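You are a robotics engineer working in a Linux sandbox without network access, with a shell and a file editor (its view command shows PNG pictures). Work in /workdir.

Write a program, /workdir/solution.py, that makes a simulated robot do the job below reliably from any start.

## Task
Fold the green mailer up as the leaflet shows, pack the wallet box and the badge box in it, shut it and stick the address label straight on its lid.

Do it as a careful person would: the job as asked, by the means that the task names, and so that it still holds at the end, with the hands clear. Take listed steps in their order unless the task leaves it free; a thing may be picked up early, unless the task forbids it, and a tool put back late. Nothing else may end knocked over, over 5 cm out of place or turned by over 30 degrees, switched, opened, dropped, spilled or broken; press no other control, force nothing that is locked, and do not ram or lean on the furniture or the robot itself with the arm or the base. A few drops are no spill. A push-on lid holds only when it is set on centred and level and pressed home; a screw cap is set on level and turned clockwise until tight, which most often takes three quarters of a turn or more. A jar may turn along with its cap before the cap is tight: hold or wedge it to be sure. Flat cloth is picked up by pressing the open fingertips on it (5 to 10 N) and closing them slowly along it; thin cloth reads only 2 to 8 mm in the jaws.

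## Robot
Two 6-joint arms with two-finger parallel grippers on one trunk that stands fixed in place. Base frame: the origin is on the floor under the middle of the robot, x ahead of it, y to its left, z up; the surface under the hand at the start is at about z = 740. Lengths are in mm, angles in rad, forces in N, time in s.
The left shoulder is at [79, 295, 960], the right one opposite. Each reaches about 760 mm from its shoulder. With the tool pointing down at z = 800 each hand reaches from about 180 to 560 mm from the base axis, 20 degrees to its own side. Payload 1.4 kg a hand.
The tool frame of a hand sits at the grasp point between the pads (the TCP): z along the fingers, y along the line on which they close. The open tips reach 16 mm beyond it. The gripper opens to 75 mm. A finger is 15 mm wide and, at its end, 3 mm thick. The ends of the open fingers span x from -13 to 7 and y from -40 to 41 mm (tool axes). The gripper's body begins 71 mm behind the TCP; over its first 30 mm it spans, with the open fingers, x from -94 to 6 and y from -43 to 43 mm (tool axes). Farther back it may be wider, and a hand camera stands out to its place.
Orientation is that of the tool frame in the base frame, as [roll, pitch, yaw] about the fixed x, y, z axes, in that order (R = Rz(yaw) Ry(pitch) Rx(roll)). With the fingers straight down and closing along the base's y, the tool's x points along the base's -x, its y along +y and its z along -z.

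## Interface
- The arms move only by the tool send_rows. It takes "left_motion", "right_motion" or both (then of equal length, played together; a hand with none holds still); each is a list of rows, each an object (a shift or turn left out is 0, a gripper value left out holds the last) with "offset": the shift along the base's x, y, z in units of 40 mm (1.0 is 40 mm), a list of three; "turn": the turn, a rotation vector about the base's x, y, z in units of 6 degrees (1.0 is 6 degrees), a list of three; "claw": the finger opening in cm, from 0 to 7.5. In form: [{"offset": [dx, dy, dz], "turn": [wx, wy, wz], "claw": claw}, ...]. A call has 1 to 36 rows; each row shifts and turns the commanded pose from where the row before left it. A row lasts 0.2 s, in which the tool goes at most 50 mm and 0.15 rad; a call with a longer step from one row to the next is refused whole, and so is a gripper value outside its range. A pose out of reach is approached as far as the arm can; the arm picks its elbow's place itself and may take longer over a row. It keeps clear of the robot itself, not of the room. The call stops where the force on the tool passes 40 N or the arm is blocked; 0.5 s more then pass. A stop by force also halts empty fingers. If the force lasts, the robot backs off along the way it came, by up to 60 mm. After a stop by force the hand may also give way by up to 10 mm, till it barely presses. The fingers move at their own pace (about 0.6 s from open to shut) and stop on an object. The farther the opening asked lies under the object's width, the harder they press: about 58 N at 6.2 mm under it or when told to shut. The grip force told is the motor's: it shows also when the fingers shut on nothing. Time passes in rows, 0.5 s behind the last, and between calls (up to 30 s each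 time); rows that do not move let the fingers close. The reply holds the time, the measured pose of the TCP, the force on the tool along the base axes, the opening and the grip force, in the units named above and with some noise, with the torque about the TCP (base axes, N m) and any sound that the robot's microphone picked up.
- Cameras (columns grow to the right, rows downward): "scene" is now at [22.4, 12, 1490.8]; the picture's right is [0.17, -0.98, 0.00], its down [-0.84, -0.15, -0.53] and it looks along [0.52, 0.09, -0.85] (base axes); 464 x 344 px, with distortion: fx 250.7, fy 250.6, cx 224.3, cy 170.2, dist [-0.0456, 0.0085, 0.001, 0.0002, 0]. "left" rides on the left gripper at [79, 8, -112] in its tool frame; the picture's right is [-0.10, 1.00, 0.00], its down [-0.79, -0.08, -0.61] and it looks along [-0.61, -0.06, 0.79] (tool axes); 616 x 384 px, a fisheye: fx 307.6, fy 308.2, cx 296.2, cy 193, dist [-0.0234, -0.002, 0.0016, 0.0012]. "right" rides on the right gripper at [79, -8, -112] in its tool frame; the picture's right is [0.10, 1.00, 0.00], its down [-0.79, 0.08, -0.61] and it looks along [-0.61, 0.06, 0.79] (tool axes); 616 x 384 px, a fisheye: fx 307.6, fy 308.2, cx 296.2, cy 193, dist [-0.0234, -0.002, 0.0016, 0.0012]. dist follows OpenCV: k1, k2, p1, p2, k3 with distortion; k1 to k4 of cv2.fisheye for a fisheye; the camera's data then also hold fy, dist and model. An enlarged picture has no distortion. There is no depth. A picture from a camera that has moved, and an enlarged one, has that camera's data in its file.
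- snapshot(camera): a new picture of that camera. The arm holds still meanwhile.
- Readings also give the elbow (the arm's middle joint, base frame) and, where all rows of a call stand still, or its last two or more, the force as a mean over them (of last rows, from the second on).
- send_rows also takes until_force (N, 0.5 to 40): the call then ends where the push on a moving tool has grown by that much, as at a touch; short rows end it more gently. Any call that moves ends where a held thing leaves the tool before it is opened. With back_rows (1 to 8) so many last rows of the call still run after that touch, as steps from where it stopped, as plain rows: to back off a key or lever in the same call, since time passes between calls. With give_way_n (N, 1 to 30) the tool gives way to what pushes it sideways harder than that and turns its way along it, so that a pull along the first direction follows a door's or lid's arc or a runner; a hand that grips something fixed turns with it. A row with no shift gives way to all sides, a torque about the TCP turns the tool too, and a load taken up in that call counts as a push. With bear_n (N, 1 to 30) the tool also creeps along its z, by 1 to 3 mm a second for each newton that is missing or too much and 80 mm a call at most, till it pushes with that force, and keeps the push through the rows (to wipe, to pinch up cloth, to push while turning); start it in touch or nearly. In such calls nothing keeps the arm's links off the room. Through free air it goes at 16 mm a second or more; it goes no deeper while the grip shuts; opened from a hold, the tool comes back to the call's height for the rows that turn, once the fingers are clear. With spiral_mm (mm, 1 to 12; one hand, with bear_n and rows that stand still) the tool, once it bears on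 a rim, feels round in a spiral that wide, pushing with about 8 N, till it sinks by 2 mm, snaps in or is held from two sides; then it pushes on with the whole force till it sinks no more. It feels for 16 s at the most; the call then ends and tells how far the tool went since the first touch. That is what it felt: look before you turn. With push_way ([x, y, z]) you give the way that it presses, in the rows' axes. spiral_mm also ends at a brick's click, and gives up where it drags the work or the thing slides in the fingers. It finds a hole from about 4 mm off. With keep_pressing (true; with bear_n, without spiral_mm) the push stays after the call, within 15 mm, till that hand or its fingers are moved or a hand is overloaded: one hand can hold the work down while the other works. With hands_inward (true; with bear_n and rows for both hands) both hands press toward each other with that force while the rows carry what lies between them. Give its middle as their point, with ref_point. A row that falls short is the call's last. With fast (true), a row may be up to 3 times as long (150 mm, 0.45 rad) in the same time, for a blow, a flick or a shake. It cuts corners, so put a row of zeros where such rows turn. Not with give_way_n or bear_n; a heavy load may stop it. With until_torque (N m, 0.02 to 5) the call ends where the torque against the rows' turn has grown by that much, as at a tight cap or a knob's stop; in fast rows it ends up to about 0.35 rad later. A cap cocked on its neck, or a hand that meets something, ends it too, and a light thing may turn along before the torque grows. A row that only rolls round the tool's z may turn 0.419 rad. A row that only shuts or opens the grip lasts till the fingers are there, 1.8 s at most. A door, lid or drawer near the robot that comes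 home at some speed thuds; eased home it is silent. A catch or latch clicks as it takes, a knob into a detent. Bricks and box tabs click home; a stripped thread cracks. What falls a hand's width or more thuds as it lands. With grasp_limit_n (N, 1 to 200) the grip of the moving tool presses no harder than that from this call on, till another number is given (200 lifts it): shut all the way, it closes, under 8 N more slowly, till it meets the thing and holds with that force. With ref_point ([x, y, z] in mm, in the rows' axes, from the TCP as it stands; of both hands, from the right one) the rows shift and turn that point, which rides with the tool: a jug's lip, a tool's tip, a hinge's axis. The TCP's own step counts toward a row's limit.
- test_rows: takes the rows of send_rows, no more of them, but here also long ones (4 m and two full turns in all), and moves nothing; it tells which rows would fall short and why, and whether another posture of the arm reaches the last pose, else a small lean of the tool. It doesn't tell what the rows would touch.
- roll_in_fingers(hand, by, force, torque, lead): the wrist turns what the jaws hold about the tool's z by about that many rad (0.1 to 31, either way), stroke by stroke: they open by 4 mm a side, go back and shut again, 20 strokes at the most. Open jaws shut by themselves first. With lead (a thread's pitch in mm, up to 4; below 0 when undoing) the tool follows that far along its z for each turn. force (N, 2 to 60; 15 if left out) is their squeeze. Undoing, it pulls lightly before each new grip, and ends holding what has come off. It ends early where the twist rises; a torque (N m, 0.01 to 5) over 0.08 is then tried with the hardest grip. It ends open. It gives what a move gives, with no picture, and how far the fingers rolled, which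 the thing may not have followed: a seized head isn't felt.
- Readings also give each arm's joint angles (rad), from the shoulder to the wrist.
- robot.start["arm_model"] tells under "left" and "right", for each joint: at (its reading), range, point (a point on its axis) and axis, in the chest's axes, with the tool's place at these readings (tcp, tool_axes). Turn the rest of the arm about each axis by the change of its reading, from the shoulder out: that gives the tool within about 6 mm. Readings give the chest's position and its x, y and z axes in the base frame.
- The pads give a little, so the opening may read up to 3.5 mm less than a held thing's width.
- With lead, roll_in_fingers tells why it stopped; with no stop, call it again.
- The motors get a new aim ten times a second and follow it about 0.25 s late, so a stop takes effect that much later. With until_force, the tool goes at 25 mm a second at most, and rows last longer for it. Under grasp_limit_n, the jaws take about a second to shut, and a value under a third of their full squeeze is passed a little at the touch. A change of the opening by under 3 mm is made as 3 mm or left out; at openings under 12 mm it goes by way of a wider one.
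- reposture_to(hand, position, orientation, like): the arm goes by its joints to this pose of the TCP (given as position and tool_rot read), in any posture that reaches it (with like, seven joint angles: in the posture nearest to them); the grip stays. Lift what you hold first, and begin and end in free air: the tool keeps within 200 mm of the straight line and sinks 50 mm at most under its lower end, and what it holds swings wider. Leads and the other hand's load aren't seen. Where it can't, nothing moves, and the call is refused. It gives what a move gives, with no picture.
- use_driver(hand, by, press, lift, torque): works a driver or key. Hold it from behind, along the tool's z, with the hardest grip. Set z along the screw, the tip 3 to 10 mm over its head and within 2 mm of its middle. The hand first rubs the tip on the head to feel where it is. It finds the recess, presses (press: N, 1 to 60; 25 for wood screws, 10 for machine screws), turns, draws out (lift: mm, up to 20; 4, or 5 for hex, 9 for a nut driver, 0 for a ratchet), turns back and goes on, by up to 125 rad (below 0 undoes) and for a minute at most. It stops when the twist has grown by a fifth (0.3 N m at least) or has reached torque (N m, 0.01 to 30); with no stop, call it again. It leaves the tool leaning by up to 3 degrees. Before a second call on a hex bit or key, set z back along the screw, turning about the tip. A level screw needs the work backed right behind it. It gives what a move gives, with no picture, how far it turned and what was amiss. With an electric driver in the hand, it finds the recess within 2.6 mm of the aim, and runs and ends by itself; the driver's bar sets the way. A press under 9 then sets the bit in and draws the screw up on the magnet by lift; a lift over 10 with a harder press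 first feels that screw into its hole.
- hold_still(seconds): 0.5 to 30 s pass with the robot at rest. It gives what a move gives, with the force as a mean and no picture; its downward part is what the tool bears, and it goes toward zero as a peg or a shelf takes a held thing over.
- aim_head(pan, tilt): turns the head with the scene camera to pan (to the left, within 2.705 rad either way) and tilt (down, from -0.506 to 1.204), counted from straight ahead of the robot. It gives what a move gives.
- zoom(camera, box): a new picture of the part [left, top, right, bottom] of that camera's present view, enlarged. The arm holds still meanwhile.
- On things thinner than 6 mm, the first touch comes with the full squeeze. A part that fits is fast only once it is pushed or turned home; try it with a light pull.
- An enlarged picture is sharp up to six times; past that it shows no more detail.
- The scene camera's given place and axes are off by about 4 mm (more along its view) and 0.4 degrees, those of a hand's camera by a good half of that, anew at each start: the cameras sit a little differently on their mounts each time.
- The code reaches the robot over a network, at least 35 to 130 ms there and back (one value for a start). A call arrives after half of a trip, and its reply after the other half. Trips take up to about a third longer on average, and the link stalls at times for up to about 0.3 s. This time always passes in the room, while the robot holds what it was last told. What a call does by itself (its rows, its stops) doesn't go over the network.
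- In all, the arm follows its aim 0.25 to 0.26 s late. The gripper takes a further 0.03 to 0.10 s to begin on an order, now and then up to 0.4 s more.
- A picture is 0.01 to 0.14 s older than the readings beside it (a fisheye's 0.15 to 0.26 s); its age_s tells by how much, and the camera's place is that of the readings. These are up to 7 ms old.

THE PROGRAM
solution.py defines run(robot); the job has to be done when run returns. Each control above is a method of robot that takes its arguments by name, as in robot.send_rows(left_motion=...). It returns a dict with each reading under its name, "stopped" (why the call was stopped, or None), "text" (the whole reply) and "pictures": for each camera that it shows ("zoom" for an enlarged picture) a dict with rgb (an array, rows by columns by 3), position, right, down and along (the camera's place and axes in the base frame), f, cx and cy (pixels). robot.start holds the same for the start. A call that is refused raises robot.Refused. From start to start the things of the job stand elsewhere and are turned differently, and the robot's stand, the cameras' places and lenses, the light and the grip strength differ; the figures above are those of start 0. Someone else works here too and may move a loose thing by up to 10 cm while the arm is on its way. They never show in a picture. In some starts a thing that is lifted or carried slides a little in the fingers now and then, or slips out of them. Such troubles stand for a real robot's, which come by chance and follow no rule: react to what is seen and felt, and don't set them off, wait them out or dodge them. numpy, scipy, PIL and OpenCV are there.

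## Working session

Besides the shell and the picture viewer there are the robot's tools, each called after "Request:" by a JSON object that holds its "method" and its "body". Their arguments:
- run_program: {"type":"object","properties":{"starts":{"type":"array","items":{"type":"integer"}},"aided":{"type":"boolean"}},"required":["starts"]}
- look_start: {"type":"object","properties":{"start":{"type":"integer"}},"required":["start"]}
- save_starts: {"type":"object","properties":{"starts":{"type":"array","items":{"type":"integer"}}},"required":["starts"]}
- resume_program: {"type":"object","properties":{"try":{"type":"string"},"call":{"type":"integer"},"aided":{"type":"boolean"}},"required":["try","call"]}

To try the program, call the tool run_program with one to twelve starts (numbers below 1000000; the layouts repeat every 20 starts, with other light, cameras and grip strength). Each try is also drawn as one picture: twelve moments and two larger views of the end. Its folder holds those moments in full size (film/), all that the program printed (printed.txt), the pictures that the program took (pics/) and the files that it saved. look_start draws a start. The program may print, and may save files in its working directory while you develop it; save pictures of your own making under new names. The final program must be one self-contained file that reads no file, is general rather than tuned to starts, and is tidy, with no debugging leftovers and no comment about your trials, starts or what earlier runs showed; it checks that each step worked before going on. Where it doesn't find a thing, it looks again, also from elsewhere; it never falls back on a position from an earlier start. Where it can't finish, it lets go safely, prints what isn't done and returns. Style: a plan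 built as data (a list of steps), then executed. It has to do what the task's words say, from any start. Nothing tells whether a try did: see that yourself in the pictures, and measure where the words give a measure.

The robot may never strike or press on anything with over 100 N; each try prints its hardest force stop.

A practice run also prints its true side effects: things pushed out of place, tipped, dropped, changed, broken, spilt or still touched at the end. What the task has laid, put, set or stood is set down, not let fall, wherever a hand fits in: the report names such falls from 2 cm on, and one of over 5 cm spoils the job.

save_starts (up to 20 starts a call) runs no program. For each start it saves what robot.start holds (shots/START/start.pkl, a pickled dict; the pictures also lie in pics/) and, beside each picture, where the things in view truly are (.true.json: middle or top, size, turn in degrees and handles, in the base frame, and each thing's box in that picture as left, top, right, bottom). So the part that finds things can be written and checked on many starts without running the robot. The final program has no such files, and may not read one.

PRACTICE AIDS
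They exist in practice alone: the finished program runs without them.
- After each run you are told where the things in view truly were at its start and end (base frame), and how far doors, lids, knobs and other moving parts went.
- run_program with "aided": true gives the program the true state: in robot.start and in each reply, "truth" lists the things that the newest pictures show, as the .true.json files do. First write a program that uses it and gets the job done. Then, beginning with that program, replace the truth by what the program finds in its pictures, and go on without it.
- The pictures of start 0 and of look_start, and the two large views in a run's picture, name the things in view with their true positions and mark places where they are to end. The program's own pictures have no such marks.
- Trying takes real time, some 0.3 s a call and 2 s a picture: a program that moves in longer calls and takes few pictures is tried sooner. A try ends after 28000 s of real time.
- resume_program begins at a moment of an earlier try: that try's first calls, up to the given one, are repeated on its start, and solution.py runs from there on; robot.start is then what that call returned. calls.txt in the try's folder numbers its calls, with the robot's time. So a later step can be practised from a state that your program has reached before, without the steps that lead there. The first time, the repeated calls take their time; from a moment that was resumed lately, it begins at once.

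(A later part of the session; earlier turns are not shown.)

```bash
cd /workdir; cat dev/h_plan.py; cat dev/g_label.py; cat dev/dbg.py
```

```text
# ---------------------------------------------------------------- the plan

class Step(NamedTuple):
    """Something to do: the act with its arguments, and how to see and to tell that it is done.

    done gets the hands and the number of tries made; without it, a step is done once its act has gone through."""
    what: str
    act: tuple
    done: object = None
    creases: tuple = ()
    place: tuple = None
    see: tuple = ()
    tries: int = 4


def folded(least, relent=0):
    """The check that one of some creases is folded as far as given; each try lowers the demand by some degrees."""
    return lambda hands, tries: any(hands.mailer.angles[name] >= angle - relent * tries for name, angle in least.items())


def edge_lifted(side):
    """The check that a finger can get under a side's outer edge, or that its wall is up already."""
    def check(hands, tries):
        height = hands.mailer.at(f"{side} inner wall", WAY[side] * 206, 0)[2] - TABLE
        return height >= 10 - 3.5 * tries or hands.mailer.angles[f"{side} outer wall"] >= 15
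    return check


def parked(name):
    return lambda hands, tries: parking(hands, name, hands.things[name].frame[:3, 3]) < 25 * (1 + tries)


def packed(name):
    return lambda hands, tries: name not in hands.things


def latched(wall):
    return lambda hands, tries: wall in hands.latched


def pressed_home(hands, tries):
    return tries > 0 and hands.mailer.angles["lid"] >= 86


def label_on_lid(hands, tries):
    return np.linalg.norm(gap(hands.label, hands.mailer.place @ ON_LID)[:3]) < 40


def make_plan():
    """The steps in groups. Within a group, a step that has come undone is done again."""
    middle, ears = (410, 10, -90), [f"{side} {end} ear" for side in SIDES for end in ("front", "back")]
    plan = [
        [Step("find the things and where the hands truly are", (survey,))],
        [Step(f"slide the {name} aside", (park, name), parked(name), see=(find_boxes,)) for name in GOODS],
        [Step("crease the front wall", (lift_edge, "front wall", (-30, 30, -45, 45), 45),
              folded({"front wall": 18}, 1), ("front wall",), (365, 20, -80)),
         Step("crease the left wing", (lift_edge, "left wing", (14,), 40),
              folded({"left wing": 15, "back wall": 30}, 1), ("left wing",), (365, 20, -80)),
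         Step("stand the back wall up", (swing_wall, "back wall"),
              folded({"back wall": 76}, 3), ("back wall", "lid", "left wing", "right wing"), (380, 20, -80))],
        [Step("stand the front wall up", (swing_wall, "front wall"),
              folded({"front wall": 82}, 3), ("front wall", "left front ear", "right front ear"), (420, 15, -100))],
        [Step(f"fold the {ear} in", (fold_ear, *ear.split()[:2]), folded({ear: 72}, 3), (ear,), (395, 10, -90)) for ear in ears]]
    for side in SIDES:
        outer, _, inner = walls = tuple(side_walls(side))
        plan.append([
            Step(f"crease the {inner}", (lift_edge, inner, (25, -25), 30, 0.5), edge_lifted(side), (inner,), middle),
            *(Step(f"tip the {end} wall upright", (tip_wall, end), folded({f"{end} wall": least}, 4), (f"{end} wall",), middle)
              for end, least in (("back", 75), ("front", 80)) if side == "left"),
            Step(f"close the {side} side", (close_side, side), latched(outer), walls + tuple(ears), middle)])
    plan += [[Step(f"pack the {name}", (pack, name), packed(name), place=(385, 10, -90), see=(partial(look_for_box, name=name),))] for name in GOODS]
    bend = Step("bend the lid down", (bend_lid,), folded({"lid": 38}, 2), ("lid",), middle, (look_at_lid,))
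    tuck = Step("tuck the flap in", (tuck_lid,), folded({"lid": 62}), ("lid",), middle, (look_at_lid,))
    press = Step("press the lid home", (press_lid,), pressed_home, ("lid",), middle, (look_at_lid,))
    lay = Step("lay the label on the lid", (lay_label,), label_on_lid, ("lid",), middle, (look_for_label,))
    smooth = Step("smooth the label down", (smooth_label,), None, ("lid",), middle, (look_for_label, look_at_lid))
    refold = Step("fold the flap again", (refold_flap,), folded({"flap": 60, "lid": 62}, 2), ("lid",), middle, (look_at_lid,))
    tabs = [Step(f"fold the {tab}", (fold_tab, side, tab), done, (tab, "lid"), middle) for side, tab, done in (
        ("right", "flap", None), ("right", "flap", folded({"flap": 26, "lid": 38})),
        *((side, f"{side} wing", folded({f"{side} wing": 89, "lid": 38}, 2)) for side in SIDES))]
    return plan + [[*tabs, bend, refold, tuck, press], [lay, smooth, bend, tuck, press._replace(done=folded({"lid": 86}))]]


def survey(hands):
    hands.rig.move({side: [Mark(hands.home(side), 0)] * 2 for side in SIDES})
    find_blank(hands)
    calibrate(hands)
    find_label(hands)
    find_boxes(hands)


def attempt(hands, step):
    """Try a step once and look at what came of it. Tells whether its act went through."""
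    before, through = hands.mailer, True
    try:
        for _ in range(4):
            if step.place is None or hands.pinch or not make_room(hands, step.place, *step.act):
                break
            hands.clear()
            look(hands)
        before = hands.mailer
        step.act[0](hands, *step.act[1:])
    except Trouble as trouble:
        print(f"Trying to {step.what}: {trouble}.")
        through = False
    hands.clear(upset=not through)
    if before is not None:
        look(hands, before, step.creases)
    for see in step.see:
        see(hands)
    return through


def execute(hands, plan):
    """Work the groups off, taking each from the plan when all its steps are done."""
    while plan:
        tries, through = dict.fromkeys((step.what for step in plan[0]), 0), set()
        while step := next((step for step in plan[0] if not (
                step.done(hands, tries[step.what]) if step.done else step.what in through)), None):
            if tries[step.what] == step.tries:
                raise Trouble(f"{step.tries} tries to {step.what} have failed")
            for arm in hands.arms.values():
                arm.shunned = arm.shunned if tries[step.what] else []
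            tries[step.what] += 1
            if attempt(hands, step):
                through.add(step.what)
        del plan[0]


def run(robot):
    hands, plan = Hands(Rig(robot)), make_plan()
    try:
        execute(hands, plan)
        print("The mailer is packed, shut and labelled.")
    except (Trouble, robot.Refused) as trouble:
        hands.clear(upset=True)
        print(f"Stopped, as {trouble}. Not done: {'; '.join(step.what for group in plan for step in group)}.")


# ---------------------------------------------------------------- the label

class Pinch:
    """The jaws on the label's free end, in its frame, with the fingers turned from its length by a slant."""

    def __init__(self, slant, face):
        self.slant, self.along = slant, turn(UP, slant) @ (0, 1, 0)
        self.point = np.array([14 * np.sin(np.radians(slant)), -28.5, 0])
        self.grip = hand(self.point, self.along, face * np.cross(self.along, UP))

    def tool(self, pitch, height=0.0, back=0.0, width=0.0):
        """The pose with the fingers pitched down and the lower fingertip at a height over the pinch."""
        tipped = about(self.point, np.cross(UP, self.along), pitch)
        return pose(height * UP - back * self.along + width / 2 * tipped[:3, 2]) @ tipped @ self.grip

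    def outline(self, pitch, height):
        """The label's edge as it hangs from the jaws at a height: along the fingers, and flat where it has come down."""
        points, slope = np.array([(x, y, 0) for x in (-30, 30) for y in np.linspace(-42.5, 42.5, 5)]), np.radians(0.8 * pitch)
        aloft = np.minimum((points - self.point) @ self.along, height / np.sin(slope))
        return points + np.outer(aloft * (np.cos(slope) - 1), self.along) + np.outer(height - aloft * np.sin(slope), UP)

    def picking(self, pitch):
        under = 14 * np.tan(np.radians(pitch)) + 6
        width = max((under + 10) / np.cos(np.radians(pitch)), 26)
        steps = [(-under, 40, width), (-under, 0, width), (-2, 0, width), (0, 0, 0), (15, -4, 0), (35, -9, 0), (70, -19, 0)]
        return np.array([self.tool(pitch, *step) for step in steps]), [step[2] for step in steps]

    def laying(self, pitch):
        hover = 82 * np.sin(np.radians(pitch)) + 10
        return np.array([self.tool(pitch, *step) for step in ((hover + 25, 0), (hover, 0), (11, 0), (6, 0), (9, 0), (9, 24), (35, 28))])


def best_pitch(hands, frame, paths, widths, touched=()):
    """The merit and the ease of the best of some paths of the right hand, which get steeper, and its index."""
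    scores = hands.rate("right", frame @ np.array(paths), widths, touched=touched)
    merits = np.minimum(scores, 0.8) - 0.06 * np.arange(len(paths))
    return merits.max(), scores[merits.argmax()], merits.argmax()


def plan_label(hands):
    """The best pinch for both taking the label and laying it, with the ease and the hand's pitch for each.

    The hand should come to the lid from the right: from the left, its arm would hide the label."""
    options, picks, lays = [], (20, 30, 40, 50), (20, 28, 36)
    for pinch in [hands.pinch] if hands.pinch else [Pinch(slant, face) for slant in range(-75, 76, 15) for face in (1, -1)]:
        paths, widths = zip(*map(pinch.picking, picks))
        picking = best_pitch(hands, hands.label, paths, np.max(widths, 0), ("feeder", "label"))
        if picking[1] > -0.3:
            laying = best_pitch(hands, hands.mailer.place @ ON_LID, list(map(pinch.laying, lays)), 0, ("lid", "flap", "front wall"))
            sight = max(wrap(yaw_of(hands.mailer.place) + 90 + pinch.slant) + 45, 8) / 75
            options.append((min(picking[0], laying[0], sight) + 0.3 * (picking[0] + laying[0]) - abs(pinch.slant) / 400,
                            min(picking[1], laying[1], sight), pinch, picks[picking[2]], lays[laying[2]]))
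    return max(options, key=lambda option: option[0], default=(0, -1, None, 0, 0))[1:]


def take_label(hands, pinch, pitch):
    """Pinch the label's free end and peel it off the feeder. If the arm hides it there, look again without the arm."""
    rig, label, (path, widths) = hands.rig, hands.label, pinch.picking(pitch)
    behind, under, touch, shut, *peel = label @ path
    hands.travel("right", behind, widths[0])
    place = close_look(hands, rig.scene, block("label", label, LABEL), "white")
    if place is None or np.linalg.norm(gap(place, label)) > 8:
        hands.draw_back("right")
        find_label(hands)
        if np.linalg.norm(gap(hands.label, label)) > 5:
            raise Trouble("the label isn't where it was")
        hands.travel("right", behind, widths[0])
    rig.settle("right", 2, 2)
    rig.move({"right": [under, touch, Mark(shut, 0, rows=8, gradual=True), Mark(shut, rows=3)]}, step=6, grasp_limit_n=25)
    hands.pinch = pinch
    hands.things.pop("label", None)
    rig.move({"right": peel}, step=5)


def aim_label(hands, hover, low, hanging):
    """Lower the label till it nearly lies on the lid, and put it straight there. Gives the motion that this took."""
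    rig, fix, outline = hands.rig, np.eye(4), block("label", pose(), LABEL).corners()[:4]
    view = watch(hands, carry(hands.mailer.place @ ON_LID, rim(outline[:, :2])[0]), low)
    for tool, shape in [(hover, outline + 25 * UP)] + [(low, hanging)] * 4:
        rig.move({"right": [fix @ tool]}, step=6)
        rig.settle("right")
        close = rig.zoom(view, block("mailer", hands.mailer.place, (170, 110, WALL + 20)).corners())
        misfit, mailer = Fit(close, hands.mailer, (), PANELS).best([(0, 0, 0)])
        if misfit > 0.12 or np.linalg.norm(gap(mailer.place, hands.mailer.place)) > 20:
            raise Trouble("the mailer isn't where it was")
        meant = mailer.place @ ON_LID
        seen, share = match(close, Tints(without_arms(hands, close)).votes("white"), shape, meant)
        if share < -0.15:
            hands.pinch = None
            raise Trouble("the label isn't between the fingers")
        hands.mailer, off = mailer, gap(seen, meant) * (share > 0.2)
        if tool is low and np.linalg.norm(off[:3]) < 4 and abs(off[5]) < 0.02:
            break
        fix = nudged(seen, off * (1, 1, 0, 0, 0, tool is low)) @ inv(seen) @ fix
    return fix


def lay_label(hands):
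    """Lay the label on the lid, and let it go once the other hand holds it down."""
    rig, place = hands.rig, hands.mailer.place
    score, pinch, pick, lay = plan_label(hands)
    hands.need(score, "take the label to the lid")
    above, hover, low, *leaving = place @ ON_LID @ pinch.laying(lay)
    hold, room = hands.find_hold("left", [ON_LID[:2, 3] + (0, 17)], [], filling(hands.arms["right"], np.array(leaving)) + (0, 0, 0, 6), 30)
    hands.need(room, "hold the label down")
    if hands.pinch is None:
        take_label(hands, pinch, pick)
    hands.travel("right", above)
    down, opened, away, off = aim_label(hands, hover, low, pinch.outline(lay, 11)) @ leaving
    holding_down = hands.mailer.place @ inv(place) @ hold.tool
    hands.travel("left", raised(holding_down, 35), hold.claw)
    rig.move({"right": [down], "left": [raised(holding_down, 18)]}, step=4)
    hands.pinch = None
    try:
        hands.bear("left", holding_down, 8)
    finally:
        rig.move({"right": [Mark(down, 8, rows=3), opened, away, off]}, step=4, slips=1)
    hands.let_go("left")


def smooth_label(hands):
    """Dab the label down all over, from its middle outward, while the other hand keeps the mailer still."""
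    spots = sorted(((x, y) for x in range(-24, 25, 12) for y in np.linspace(-37, 37, 7)), key=np.linalg.norm)
    places = carry(hands.label, np.c_[spots, np.zeros(len(spots))])
    hold, room = hands.find_hold("left", [(-55, 0)], [], np.c_[places + 10 * UP, np.full(len(spots), 8)], 50)
    rots = ROTATIONS[ROTATIONS[:, 2, 2] < -0.75]
    scores = hands.rate("right", np.stack([hand_on(rots, place) for place in places[-4:]], 1), 0,
                        other=filling(hands.arms["left"], hold.tool, 50))
    best = (np.minimum(scores, 0.8) - rots[:, 2, 2]).argmax()
    hands.need(min(room, scores[best]), "smooth the label")
    tools = [hand_on(rots[best], place) for place in places]
    hands.press("left", hold, 10)
    hands.travel("right", raised(tools[0], 20))
    hands.rig.move({"right": [mark for tool in tools for mark in (
        raised(tool, 8), Mark(tool, force=-1.5 * UP, rows=4), Mark(tool, force=-7 * UP, rows=2), Mark(tool, force=-7 * UP),
        Mark(raised(tool, 8), rows=2))]}, step=20)


# ---------------------------------------------------------------- development only
import sys, pickle, time, traceback
np.set_printoptions(precision=1, suppress=True, linewidth=200)
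LOG = open('log.txt', 'w', buffering=1)
def log(*a):
    LOG.write(' '.join(map(str, a)) + '\n')
class Spy:
    def __init__(s, robot, calls=0):
        s._r = robot; s.start = robot.start; s.Refused = robot.Refused; s.calls = calls; s.truth = {}; s.last = {}
        s.eat(robot.start)
    def eat(s, r):
        for t in r.get('truth') or []: s.truth[t['name'].replace('green mailer ', '')] = dict(t, call=s.calls)
        s.last = r
    def __getattr__(s, name):
        f = getattr(s._r, name)
        def g(**kw):
            r = f(**kw); s.calls += 1; s.eat(r)
            extra = [l for l in r['text'].split('\n') if any(w in l for w in ('sound', 'heard', 'click', 'reach', 'stopped', 'thud', 'left the'))]
            if extra: log('   !', s.calls, extra)
            return r
        return g
    def angles(s):
        short = lambda n: ''.join(w[0] for w in n.split()).upper() if n != 'left outer wall' or True else n
        out = ' '.join(f"{short(n)}={t['now']:.1f}" for n, t in sorted(s.truth.items()) if 'now' in t and t['call'] == s.calls and abs(t['now']) > 0.3)
        m = s.truth.get('green mailer')
        return out + (f" M={m['centre']} {m['yaw']} t{m['tilt']}" if m else '')
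def state(rig, side, tag='', frame=None):
    a = rig.arms[side]; F = np.eye(4) if frame is None else inv(frame); R = F[:3, :3]
    log(f'[{rig.robot.calls}]', tag, side[0], 'tip', carry(F, a.tip()), 'miss', R @ a.miss(), 'push', R @ a.push(), f'w{a.width:.0f}', rig.robot.angles())
import types
_m = types.ModuleType('sol'); sys.modules['sol'] = _m
def _register():
    for k, v in list(globals().items()):
        if isinstance(v, type) and v.__module__ in (__name__, 'sol', 'builtins') and k not in ('Spy',) and not k.startswith('_'):
            try: v.__module__ = 'sol'; setattr(_m, k, v)
            except TypeError: pass
def save(name, **things):
    _register()
    rig = things['rig']; robot = rig.robot; rig.robot = None
    pickle.dump(dict(things, calls=robot.calls), open(name + '.pkl', 'wb')); rig.robot = robot
def restore(robot, path):
    _register()
    d = pickle.load(open('/workdir/runs/' + path + '.pkl', 'rb'))
    d['rig'].robot = Spy(robot, d['calls'])
    return d
def keep(view, name):
    cv2.imwrite(name + '.png', view.rgb[:, :, ::-1])
    pickle.dump({k: v for k, v in view.__dict__.items()}, open(name + '.view', 'wb'))
```

```bash
cd /workdir; cat tools/tk.py; python3 tools/tk.py 113 2>&1 | cut -c1-260 | head -90; ls runs/113_start705 | head -80 | tr '\n' ' '
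```

```text
# tuck statistics: python3 tools/tk.py 110 111
import sys,glob,re
for run in sys.argv[1:]:
  for d in sorted(glob.glob(f'/workdir/runs/{run}_start*')):
    S={}; on=False; out=''
    for l in open(d+'/log.txt'):
        if l.startswith('=='):
            if on: print(d[-3:],out)
            on='tuck the flap' in l; out=''; first=True
        m=re.match(r'(\d+) (\w+) ([lr]) (\S+) m(\S+) f(\S+) w(\d+)(.*)',l)
        if m:
            for k,v in re.findall(r'(\w+)=(-?\d+)',m[8]): S[k]=int(v)
            if on and m[2]=='astri': out+=f"{m[3]} W{S.get('LLW')}/{S.get('RLW')} F{S.get('TF')} L{S.get('L')} tip {m[4]} |"; side=m[3]; n=0
            elif on and m[2] in('tuck_','follo','squee') and m[3]==side:
                t=f" w{m[7]}:{S.get('L')}/{S.get('TF')}"
                if not out.endswith(t) and (n<9 or m[2]=='tuck_'): out+=t; n+=1
        if on and 'left the tool' in l: out+=' !'
    if on: print(d[-3:],out)
700 l W94/94 F76 L45 tip -3,-22,115 | w53:47/76 w45:52/79 w42:53/83 w33:56/94 w26:57/109 w26:63/108 w26:63/109 w26:61/116 w26:61/119 w75:91/88
701 l W95/94 F75 L47 tip -3,-20,116 | w53:49/75 w47:52/76 w39:54/84 w33:55/92 w26:56/110 w26:63/109 w26:63/111 w26:62/116 w26:61/119 w75:91/88
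702 l W94/99 F75 L45 tip -2,-23,114 | w53:48/75 w47:51/75 w41:52/81 w33:54/93 w27:54/106 w27:60/100 w27:60/102 w27:60/109 w28:59/115 w74:91/88
704 r W94/93 F78 L43 tip 4,-15,121 | w53:45/78 w47:53/80 w42:56/84 w33:60/96 w26:60/103 w26:60/104 w26:69/102 w26:64/107 w26:57/111 w75:91/88
705 r W95/94 F73 L45 tip 3,-21,117 | w53:49/73 w48:56/74 w39:60/80 w33:62/87 w28:66/92 w28:72/86 w28:68/90 w28:65/93 w28:65/94 w75:86/50
705 l W95/94 F73 L48 tip -22,-22,115 | w53:51/73 w48:54/73 w40:57/77 w34:59/84 w28:61/91 w28:61/92 w28:68/92 w28:66/91 w28:63/92 w75:86/50
705 r W94/94 F73 L53 tip 23,-24,110 | w53:56/73 w48:60/75 w39:63/80 w34:64/86 w28:67/88 w28:66/88 w28:73/86 w28:70/87 w28:67/90 w75:86/49
705 l W94/94 F59 L53 tip 0,-25,115 | w53:53/59 w47:56/66 w42:58/74 w33:60/82 w28:63/89 w28:62/89 w28:68/91 w28:67/92 w28:63/93 w75:85/52
709 r W95/92 F78 L43 tip 2,-14,122 | w53:47/78 w47:52/83 w41:55/91 w33:57/104 w26:58/125 w26:64/124 w25:63/124 w26:56/126 w25:52/132 w75:91/88
710 r W94/94 F78 L40 tip 5,-15,120 | w53:41/78 w44:46/82 w41:49/88 w33:51/99 w26:53/117 w26:53/116 w26:60/116 w26:53/122 w26:43/135 w75:91/88
711 r W94/92 F77 L45 tip 4,-21,115 | w53:47/77 w44:51/80 w39:54/86 w33:56/96 w25:57/115 w28:55/110 w28:60/114 w26:60/121 w26:59/121 w75:91/88
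712 r W92/95 F79 L47 tip 22,-21,115 | w53:48/78 w48:52/82 w39:55/93 w34:57/101 w26:57/121 w26:64/121 w26:61/120 w26:59/121 w26:51/122 w75:91/88
715 r W94/98 F76 L48 tip 25,-22,111 | w53:52/76 w47:56/77 w41:59/81 w34:62/90 w26:64/94 w26:70/89 w26:66/92 w26:60/97 w26:61/102 w75:85/51
715 l W94/98 F62 L53 tip -5,-25,109 | w54:54/63 w48:56/68 w40:58/76 w34:60/84 w27:62/96 w26:67/92 w26:65/94 w26:64/94 w26:65/93 w75:85/53
715 r W94/97 F61 L53 tip 25,-25,115 | w53:57/61 w48:58/65 w39:60/74 w33:62/80 w28:65/87 w28:70/88 w28:66/89 w28:62/90 w28:60/91 w75:85/51
715 l W94/97 F61 L53 tip -24,-25,113 | w53:53/62 w47:55/67 w41:56/77 w33:58/89 w28:59/95 w28:60/95 w28:66/93 w28:65/93 w28:62/95 w75:85/52
719 l W97/100 F70 L48 tip -5,-22,115 | w54:51/70 w48:56/71 w39:59/77 w34:61/83 w28:63/90 w28:64/90 w28:67/90 w28:67/91 w28:64/93 w75:86/51
719 l W96/100 F70 L50 tip -23,-23,114 | w53:53/70 w48:56/71 w39:59/77 w33:60/81 w28:63/85 w28:69/86 w28:68/87 w28:64/86 w28:63/85 w75:86/50
719 l W96/100 F71 L52 tip -3,-25,110 | w53:54/70 w48:58/70 w39:60/75 w33:62/82 w28:64/86 w28:70/88 w28:68/89 w28:66/91 w28:64/92 w75:86/49
719 r W96/100 F70 L52 tip 25,-26,110 | w53:54/70 w47:58/70 w41:60/74 w33:62/82 w27:65/87 w27:64/87 w27:70/85 w27:69/86 w27:65/85 w75:86/48
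042.pkl 042over.png 042over.view 051SEEN.png 051SEEN.view 055.pkl 055over.png 055over.view 064SEEN.png 064SEEN.view 068.pkl 094.pkl 094SEEN.png 094SEEN.view 113.pkl 113SEEN.png 113SEEN.view 127SEEN.png 127SEEN.view 138.pkl 138SEEN.png 138SEEN.view 152SEEN.png 152SEEN.view 163SEEN.png 163SEEN.view 174.pkl 174SEEN.png 174SEEN.view 185SEEN.png 185SEEN.view 196SEEN.png 196SEEN.view 207.pkl 207SEEN.png 207SEEN.view 217.pkl 217SEEN.png 217SEEN.view 228SEEN.png 228SEEN.view 238.pkl 238SEEN.png 238SEEN.view 252SEEN.png 252SEEN.view 263.pkl 263SEEN.png 263SEEN.view 277SEEN.png 277SEEN.view 287.pkl 287SEEN.png 287SEEN.view 309.pkl 309SEEN.png 309SEEN.view 323SEEN.png 323SEEN.view 336SEEN.png 336SEEN.view 342.pkl 342SEEN.png 342SEEN.view 349.pkl 349SEEN.png 349SEEN.view 371.pkl 371SEEN.png 371SEEN.view 391.pkl 391SEEN.png 391SEEN.view 395SEEN.png 395SEEN.view 414.pkl 414SEEN.png 414SEEN.view 414over.png 414over.view 
```

```bash
cd /workdir; cat tools/cl.sh; tools/cl.sh 113_start705 'tuck the flap' 1 | cut -c1-170; echo; tools/cl.sh 113_start719 'tuck the flap' 1 | cut -c1-170; echo;  tools/cl.sh 113_start700 'tuck the flap' 1 | cut -c1-170; grep '^==' runs/113_start705/log.txt | tail -14
```

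```text
#!/bin/bash
# first attempt at a step: tools/cl.sh 100_start210 'close the left' [nth]
awk -v k="$2" -v n="${3:-1}" '/^==/{if(on)exit; if(index($0,k)&&++c==n)on=1} on' /workdir/runs/$1/log.txt | sed -e 's/  */ /g' -e 's/\[ /[/g' -e 's/\.0\b//g' -e 's/\.\([] ]\)/\1/g' -e 's/ the / /g' | cut -c1-${W:-170}
== 537 tuck flap in t1918 cpu268
 need lower lid 0.9
539 bear l -84,-1,60 m1,1,1 f1,1,-15 w50 LOW=90
541 settl r 0,-15,171 m3,-3,-2 f0,0,0 w53 LBE=90 LFE=90
542 settl r 4,-20,167 m-1,2,2 f0,0,0 w53 
543 astri r 3,-21,117 m0,-1,-3 f0,0,-1 w53 L=45 RWT=94
544 squee r 3,-24,110 m0,0,1 f0,0,0 w53 L=49
545 squee r 4,-27,102 m-1,5,9 f1,1,1 w48 L=56 TF=74
546 squee r 5,-28,99 m-2,10,11 f1,1,0 w39 L=60 TF=80
547 squee r 6,-28,97 m-3,15,14 f1,2,0 w33 L=62 TF=87
548 squee r 6,-28,95 m-3,19,16 f1,3,0 w28 L=66 LFE=89 TF=92
549 squee r 7,-29,94 m-4,21,17 f1,3,-1 w28 LFE=90 M=[403,101,741]-84
550 follo r 6,-33,85 m-3,20,18 f1,3,0 w28 FW=90 L=72 TF=86
551 follo r 5,-21,95 m-2,8,9 f0,4,1 w28 L=68 LBE=89 LFE=89 M=[410,101,741]-81 TF=90
552 follo r 6,-16,99 m-3,3,4 f-1,4,1 w28 L=65 M=[413,101,741]-79 TF=93
553 follo r 6,-16,100 m-2,2,4 f-1,3,1 w28 M=[413,101,742]-79 TF=94
554 follo r 4,-11,103 m0,-7,-7 f-2,4,-1 w28 L=64 M=[419,101,742]-76
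555 follo r 3,-13,102 m0,-5,-6 f-1,3,-1 w28 M=[419,101,741]-76
556 follo r 4,-14,102 m0,-4,-5 f0,1,-1 w28 LBE=90
557 follo r 4,-16,100 m0,-2,-4 f0,1,-1 w28 L=65 LFE=90 TF=90
558 follo r 4,-22,91 m-1,2,-1 f-1,2,-2 w28 L=67 TF=86
559 follo r 4,-24,83 m0,1,0 f-1,2,-2 w27 L=73 LBE=89 LFE=89 M=[421,101,741]-76 TF=82
560 tuck_ r 8,-51,62 m-5,-2,6 f0,-2,-11 w75 FW=91 L=86 RFE=89 TF=50
562 clear r 42,-53,87 m1,0,5 f3,-1,3 w75 L=73 LBE=90 LFE=90 TF=59
564 clear l -94,2,101 m-1,0,1 f-1,0,2 w50 BW=90 FW=90 L=53 LBE=89 LFE=89 LOW=89
SEEN L=80(53) F=95(59) [418 103] -75 [421, 101, 741] -76 fit 28,29
LID L=55 F=57 [418 103] -75 [421, 101, 741] -76 fit 22,22

== 603 tuck flap in t2157 cpu347
 need lower lid 0.9
605 bear r 84,-1,60 m-1,1,1 f-1,1,-15 w50 LLW=97 ROW=90
607 settl l 2,-15,172 m-5,-3,-4 f1,0,-1 w54 
608 settl l -5,-19,163 m2,1,5 f-1,0,1 w54 
609 astri l -5,-22,115 m2,0,-1 f2,0,-2 w54 L=48 LWT=93
610 squee l -4,-26,109 m1,1,1 f1,0,-2 w54 L=51
611 squee l -7,-28,105 m3,5,5 f0,1,-1 w48 L=56 TF=71
612 squee l -7,-28,103 m4,10,7 f0,1,-1 w39 L=59 TF=77
613 squee l -7,-26,101 m4,14,9 f-1,2,-1 w34 L=61 TF=83
614 squee l -7,-26,100 m4,17,11 f-1,3,-1 w28 L=63 TF=90
615 squee l -7,-26,100 m4,18,11 f-2,2,0 w28 L=64
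616 follo l -7,-29,96 m4,15,7 f-1,3,-1 w28 L=67
617 follo l -9,-23,97 m6,10,6 f0,4,-1 w28 LLW=96 M=[362,-43,741]-82 TF=91
618 follo l -7,-15,102 m4,1,1 f1,3,-1 w28 L=64 M=[367,-41,741]-85 TF=93
619 follo l -7,-14,103 m3,1,1 f1,3,-1 w28 M=[368,-41,741]-85 TF=94
620 follo l -2,-16,104 m-1,-2,-8 f6,6,-5 w28 M=[368,-41,742]-85
621 follo l -2,-18,100 m-1,1,-3 f3,4,-4 w28 FW=90 L=66 M=[368,-41,741]-85 TF=92
622 follo l -2,-22,93 m-1,1,-3 f4,5,-4 w28 L=70 TF=88
623 follo l -3,-25,87 m0,1,-4 f4,6,-5 w28 FW=91 L=74 TF=85
624 follo l -3,-25,86 m0,2,-3 f3,6,-5 w28 L=75 M=[368,-41,741]-86
625 tuck_ l -8,-46,64 m4,-6,4 f1,-2,-12 w75 L=86 LFE=89 RBE=90 RFE=90 TF=51
627 clear l -42,-49,92 m1,-1,1 f-1,0,0 w75 FW=90 L=69 LWT=93 TF=56
629 clear r 92,0,102 m3,2,1 f1,0,2 w50 BW=90 L=53 M=[369,-41,741]-86 RBE=89 RFE=89 ROW=89
SEEN L=63(53) F=70(57) RW=90(100) [363 -44] -86 [369, -41, 741] -86 fit 25,25
LID L=55 F=56 RW=90(100) [363 -44] -86 [369, -41, 741] -86 fit 18,18

== 555 tuck flap in t2042 cpu338
 need lower lid 0.9
557 bear r 85,1,60 m-1,-1,1 f-1,0,-16 w50 ROW=90
559 astri l -3,-22,115 m0,1,-1 f1,0,-1 w53 LWT=94
560 squee l -2,-25,111 m-1,1,-1 f1,0,-1 w53 L=47
561 squee l -3,-25,107 m-1,4,3 f-1,1,0 w45 L=52 TF=79
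562 squee l -4,-24,106 m0,8,4 f0,1,-1 w42 L=53 TF=83
563 squee l -3,-24,104 m0,11,6 f-1,2,0 w33 L=56 TF=94
564 squee l -3,-22,105 m0,13,6 f-1,3,-1 w26 L=57 TF=109
565 squee l -4,-22,104 m1,14,7 f-2,2,0 w26 
566 follo l -3,-26,97 m0,13,7 f-1,2,-1 w26 L=63 TF=108
567 follo l -4,-25,97 m0,12,6 f-1,4,-1 w26 TF=109
568 follo l -5,-20,101 m1,7,3 f0,5,-1 w26 L=61 TF=116
569 follo l -4,-19,101 m1,6,2 f1,5,-1 w26 TF=119
570 follo l 1,-12,105 m-4,-6,-8 f1,5,-2 w26 L=54 M=[361,27,741]-76 TF=130
571 follo l 1,-12,104 m-5,-6,-7 f1,4,-3 w26 
572 follo l 1,-12,103 m-4,-5,-6 f-1,3,-3 w26 
573 follo l 1,-14,101 m-4,-3,-5 f-1,2,-3 w26 L=55 TF=129
574 follo l 0,-21,91 m-3,1,-1 f-3,2,-2 w26 L=62 TF=128
575 follo l 0,-24,83 m-3,2,0 f-4,2,-1 w26 L=68 TF=127
576 tuck_ l -12,-55,57 m9,3,11 f0,-1,-10 w75 L=91 LFE=89 M=[361,27,741]-77 TF=88
578 clear l -44,-57,86 m-1,0,1 f-2,0,3 w75 LLW=94
580 clear r 95,0,101 m0,2,2 f1,0,1 w50 BW=91 ROW=89 TF=88
SEEN L=80? F=95? [368 31] -76 [361, 27, 741] -77 fit 17,17
LID L=90 [368 31] -76 [361, 27, 741] -77 fit 13,13
== 391 close the right side t0 cpu205
== 414 pack the wallet box t0 cpu227
== 427 pack the badge box t0 cpu229
== 440 fold the flap t0 cpu230
== 463 fold the left wing t0 cpu234
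== 483 fold the right wing t0 cpu239
== 503 bend the lid down t0 cpu243
== 520 bend the lid down t1842 cpu255
== 537 tuck the flap in t1918 cpu268
== 570 fold the flap again t2012 cpu281
== 592 tuck the flap in t2090 cpu292
== 626 fold the flap again t2188 cpu305
== 645 tuck the flap in t2264 cpu317
== 677 tuck the flap in t2357 cpu330
```

```bash
cd /workdir; sed -n 1,149p dev/a_core.py
```

```text
import copy
import re
from functools import partial
from itertools import product
from typing import NamedTuple

import numpy as np
import cv2
from scipy.sparse.csgraph import dijkstra
from scipy.spatial.distance import cdist
from scipy.spatial.transform import Rotation

SIDES = ("left", "right")
TABLE = 740.0
UP = np.array([0.0, 0.0, 1.0])
TIP = np.array([1.5, 0.0, 16.0])


class Trouble(Exception):
    """A step could not be done or did not work."""


# ---------------------------------------------------------------- poses

def unit(v):
    v = np.asarray(v, float)
    return v / np.linalg.norm(v, axis=-1, keepdims=True)


def spin(axis, angle):
    """Rotation matrices about a unit axis (rad)."""
    x, y, z = axis
    k, angle = np.array([[0, -z, y], [z, 0, -x], [-y, x, 0]]), np.asarray(angle)[..., None, None]
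    return np.eye(3) + np.sin(angle) * k + (1 - np.cos(angle)) * (k @ k)


def turn(axis, degrees):
    return spin(unit(axis), np.radians(degrees))


def from_vector(v):
    size = np.linalg.norm(v)
    return spin(np.asarray(v) / size, size) if size > 1e-12 else np.eye(3)


def to_vector(rot):
    return cv2.Rodrigues(np.ascontiguousarray(rot))[0].ravel() if np.trace(rot) < 2.9 else \
        np.array([rot[2, 1] - rot[1, 2], rot[0, 2] - rot[2, 0], rot[1, 0] - rot[0, 1]]) \
        * (0.5 + (3 - np.trace(rot)) / 12)


def pose(place=(0, 0, 0), rot=np.eye(3)):
    t = np.zeros(np.broadcast_shapes(np.shape(place)[:-1], np.shape(rot)[:-2]) + (4, 4))
    t[..., :3, :3], t[..., :3, 3], t[..., 3, 3] = rot, place, 1
    return t


def holding(rot, own, place):
    """The poses with these rotations that put a point of their own at a place."""
    return pose(place - (rot @ np.asarray(own, float)[..., None])[..., 0], rot)


def about(point, axis, degrees):
    """The motion that turns about a line."""
    return holding(turn(axis, degrees), point, point)


def flat(x, y, yaw, z=TABLE):
    return pose(np.stack(np.broadcast_arrays(x, y, z), -1), turn(UP, yaw))


def yaw_of(t):
    return np.degrees(np.arctan2(t[1, 0], t[0, 0]))


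def wrap(degrees, period=360.0):
    return (degrees + period / 2) % period - period / 2


def inv(t):
    return holding(np.swapaxes(t[..., :3, :3], -1, -2), t[..., :3, 3], 0)


def carry(t, points):
    points = np.asarray(points, float)
    shift = t[..., :3, 3] if points.ndim == 1 or t.ndim == 2 else t[..., None, :3, 3]
    return points @ np.swapaxes(t[..., :3, :3], -1, -2) + shift


def gap(a, b):
    """Shift and turn that take pose a to pose b."""
    return np.r_[b[:3, 3] - a[:3, 3], to_vector(b[:3, :3] @ a[:3, :3].T)]


def nudged(t, d):
    return pose(t[:3, 3] + d[:3], from_vector(d[3:]) @ t[:3, :3])


def pointing(along=-UP, face=(-1, 0, 0)):
    """Tool rotations from the way the fingers point and the way the camera side faces."""
    z = unit(along)
    x = unit(face - (face * z).sum(-1, keepdims=True) * z)
    return np.stack(np.broadcast_arrays(x, np.cross(z, x), z), -1)


def hand(tip, along=-UP, face=(-1, 0, 0)):
    return holding(pointing(along, face), TIP, tip)


def raised(t, height):
    return pose((0, 0, height)) @ t


# ---------------------------------------------------------------- one arm

class Arm:
    """Kinematics of one arm, with what is known of its joint errors and friction."""

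    JOINTS = [0, 1, 3, 4, 5, 6]
    LINKS, CRANK, WRIST = (20.0, 264.0, 252.14, 74.1), np.radians(13.77), np.array([-44.0, 0.0, -166.3])
    STIFFNESS = np.array([80, 80, 80, 10, 10, 10]) * 1000.0
    PLAY = np.radians([0.23, 0.13, 0.14, 0.15, 0.16, 0.27])
    DROOP = np.radians([0, 0, 0, 0.28, 0.12, 0.08])
    # The errors: joint offsets (6), the foot's shift and turn (6), the camera mount's (6), the amount of play.
    USUAL = np.r_[np.zeros(18), 1.0]
    SPREAD = np.r_[np.radians([0.8, 0.8, 0.8, 2.5, 1.5, 3]), 4, 4, 2.5, np.radians([0.45, 0.45, 0.01]),
                   [1.0] * 3, np.radians([0.15] * 3), 0.35]

    def __init__(self, start, side):
        model, chest = start["arm_model"][side], np.array(start["chest position"])
        self.side = side
        self.sign = 1 if side == "left" else -1
        self.zero = np.array(model["at"])[self.JOINTS]
        self.limits = np.array(model["range"])[self.JOINTS]
        self.points = np.array(model["point"])[self.JOINTS] + chest
        self.axes = np.array([unit(a) for a in np.array(model["axis"])[self.JOINTS]])
        self.home = pose(model["tcp"] + chest, Rotation.from_matrix(np.transpose(model["tool_axes"])).as_matrix())
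        joints = self.chain(np.zeros(6))[1]
        self.shoulder = np.r_[joints[0, :2], joints[1, 2]]
        self.errors = self.USUAL.copy()
        self.lag = np.radians([[0.35, 0.85, 0.75, 0.8, 0.65, 0.4]] * 2)
        self.way = np.zeros(6)
        self.command, self.adrift, self.trail, self.shunned = None, False, [], []
        self.read(start)
        self.restart()
        self.mount = inv(self.reading) @ View(start["pictures"][side]).pose

    def read(self, reply):
        rot = Rotation.from_euler("xyz", reply[self.side + "_tool_rot"]).as_matrix()
```

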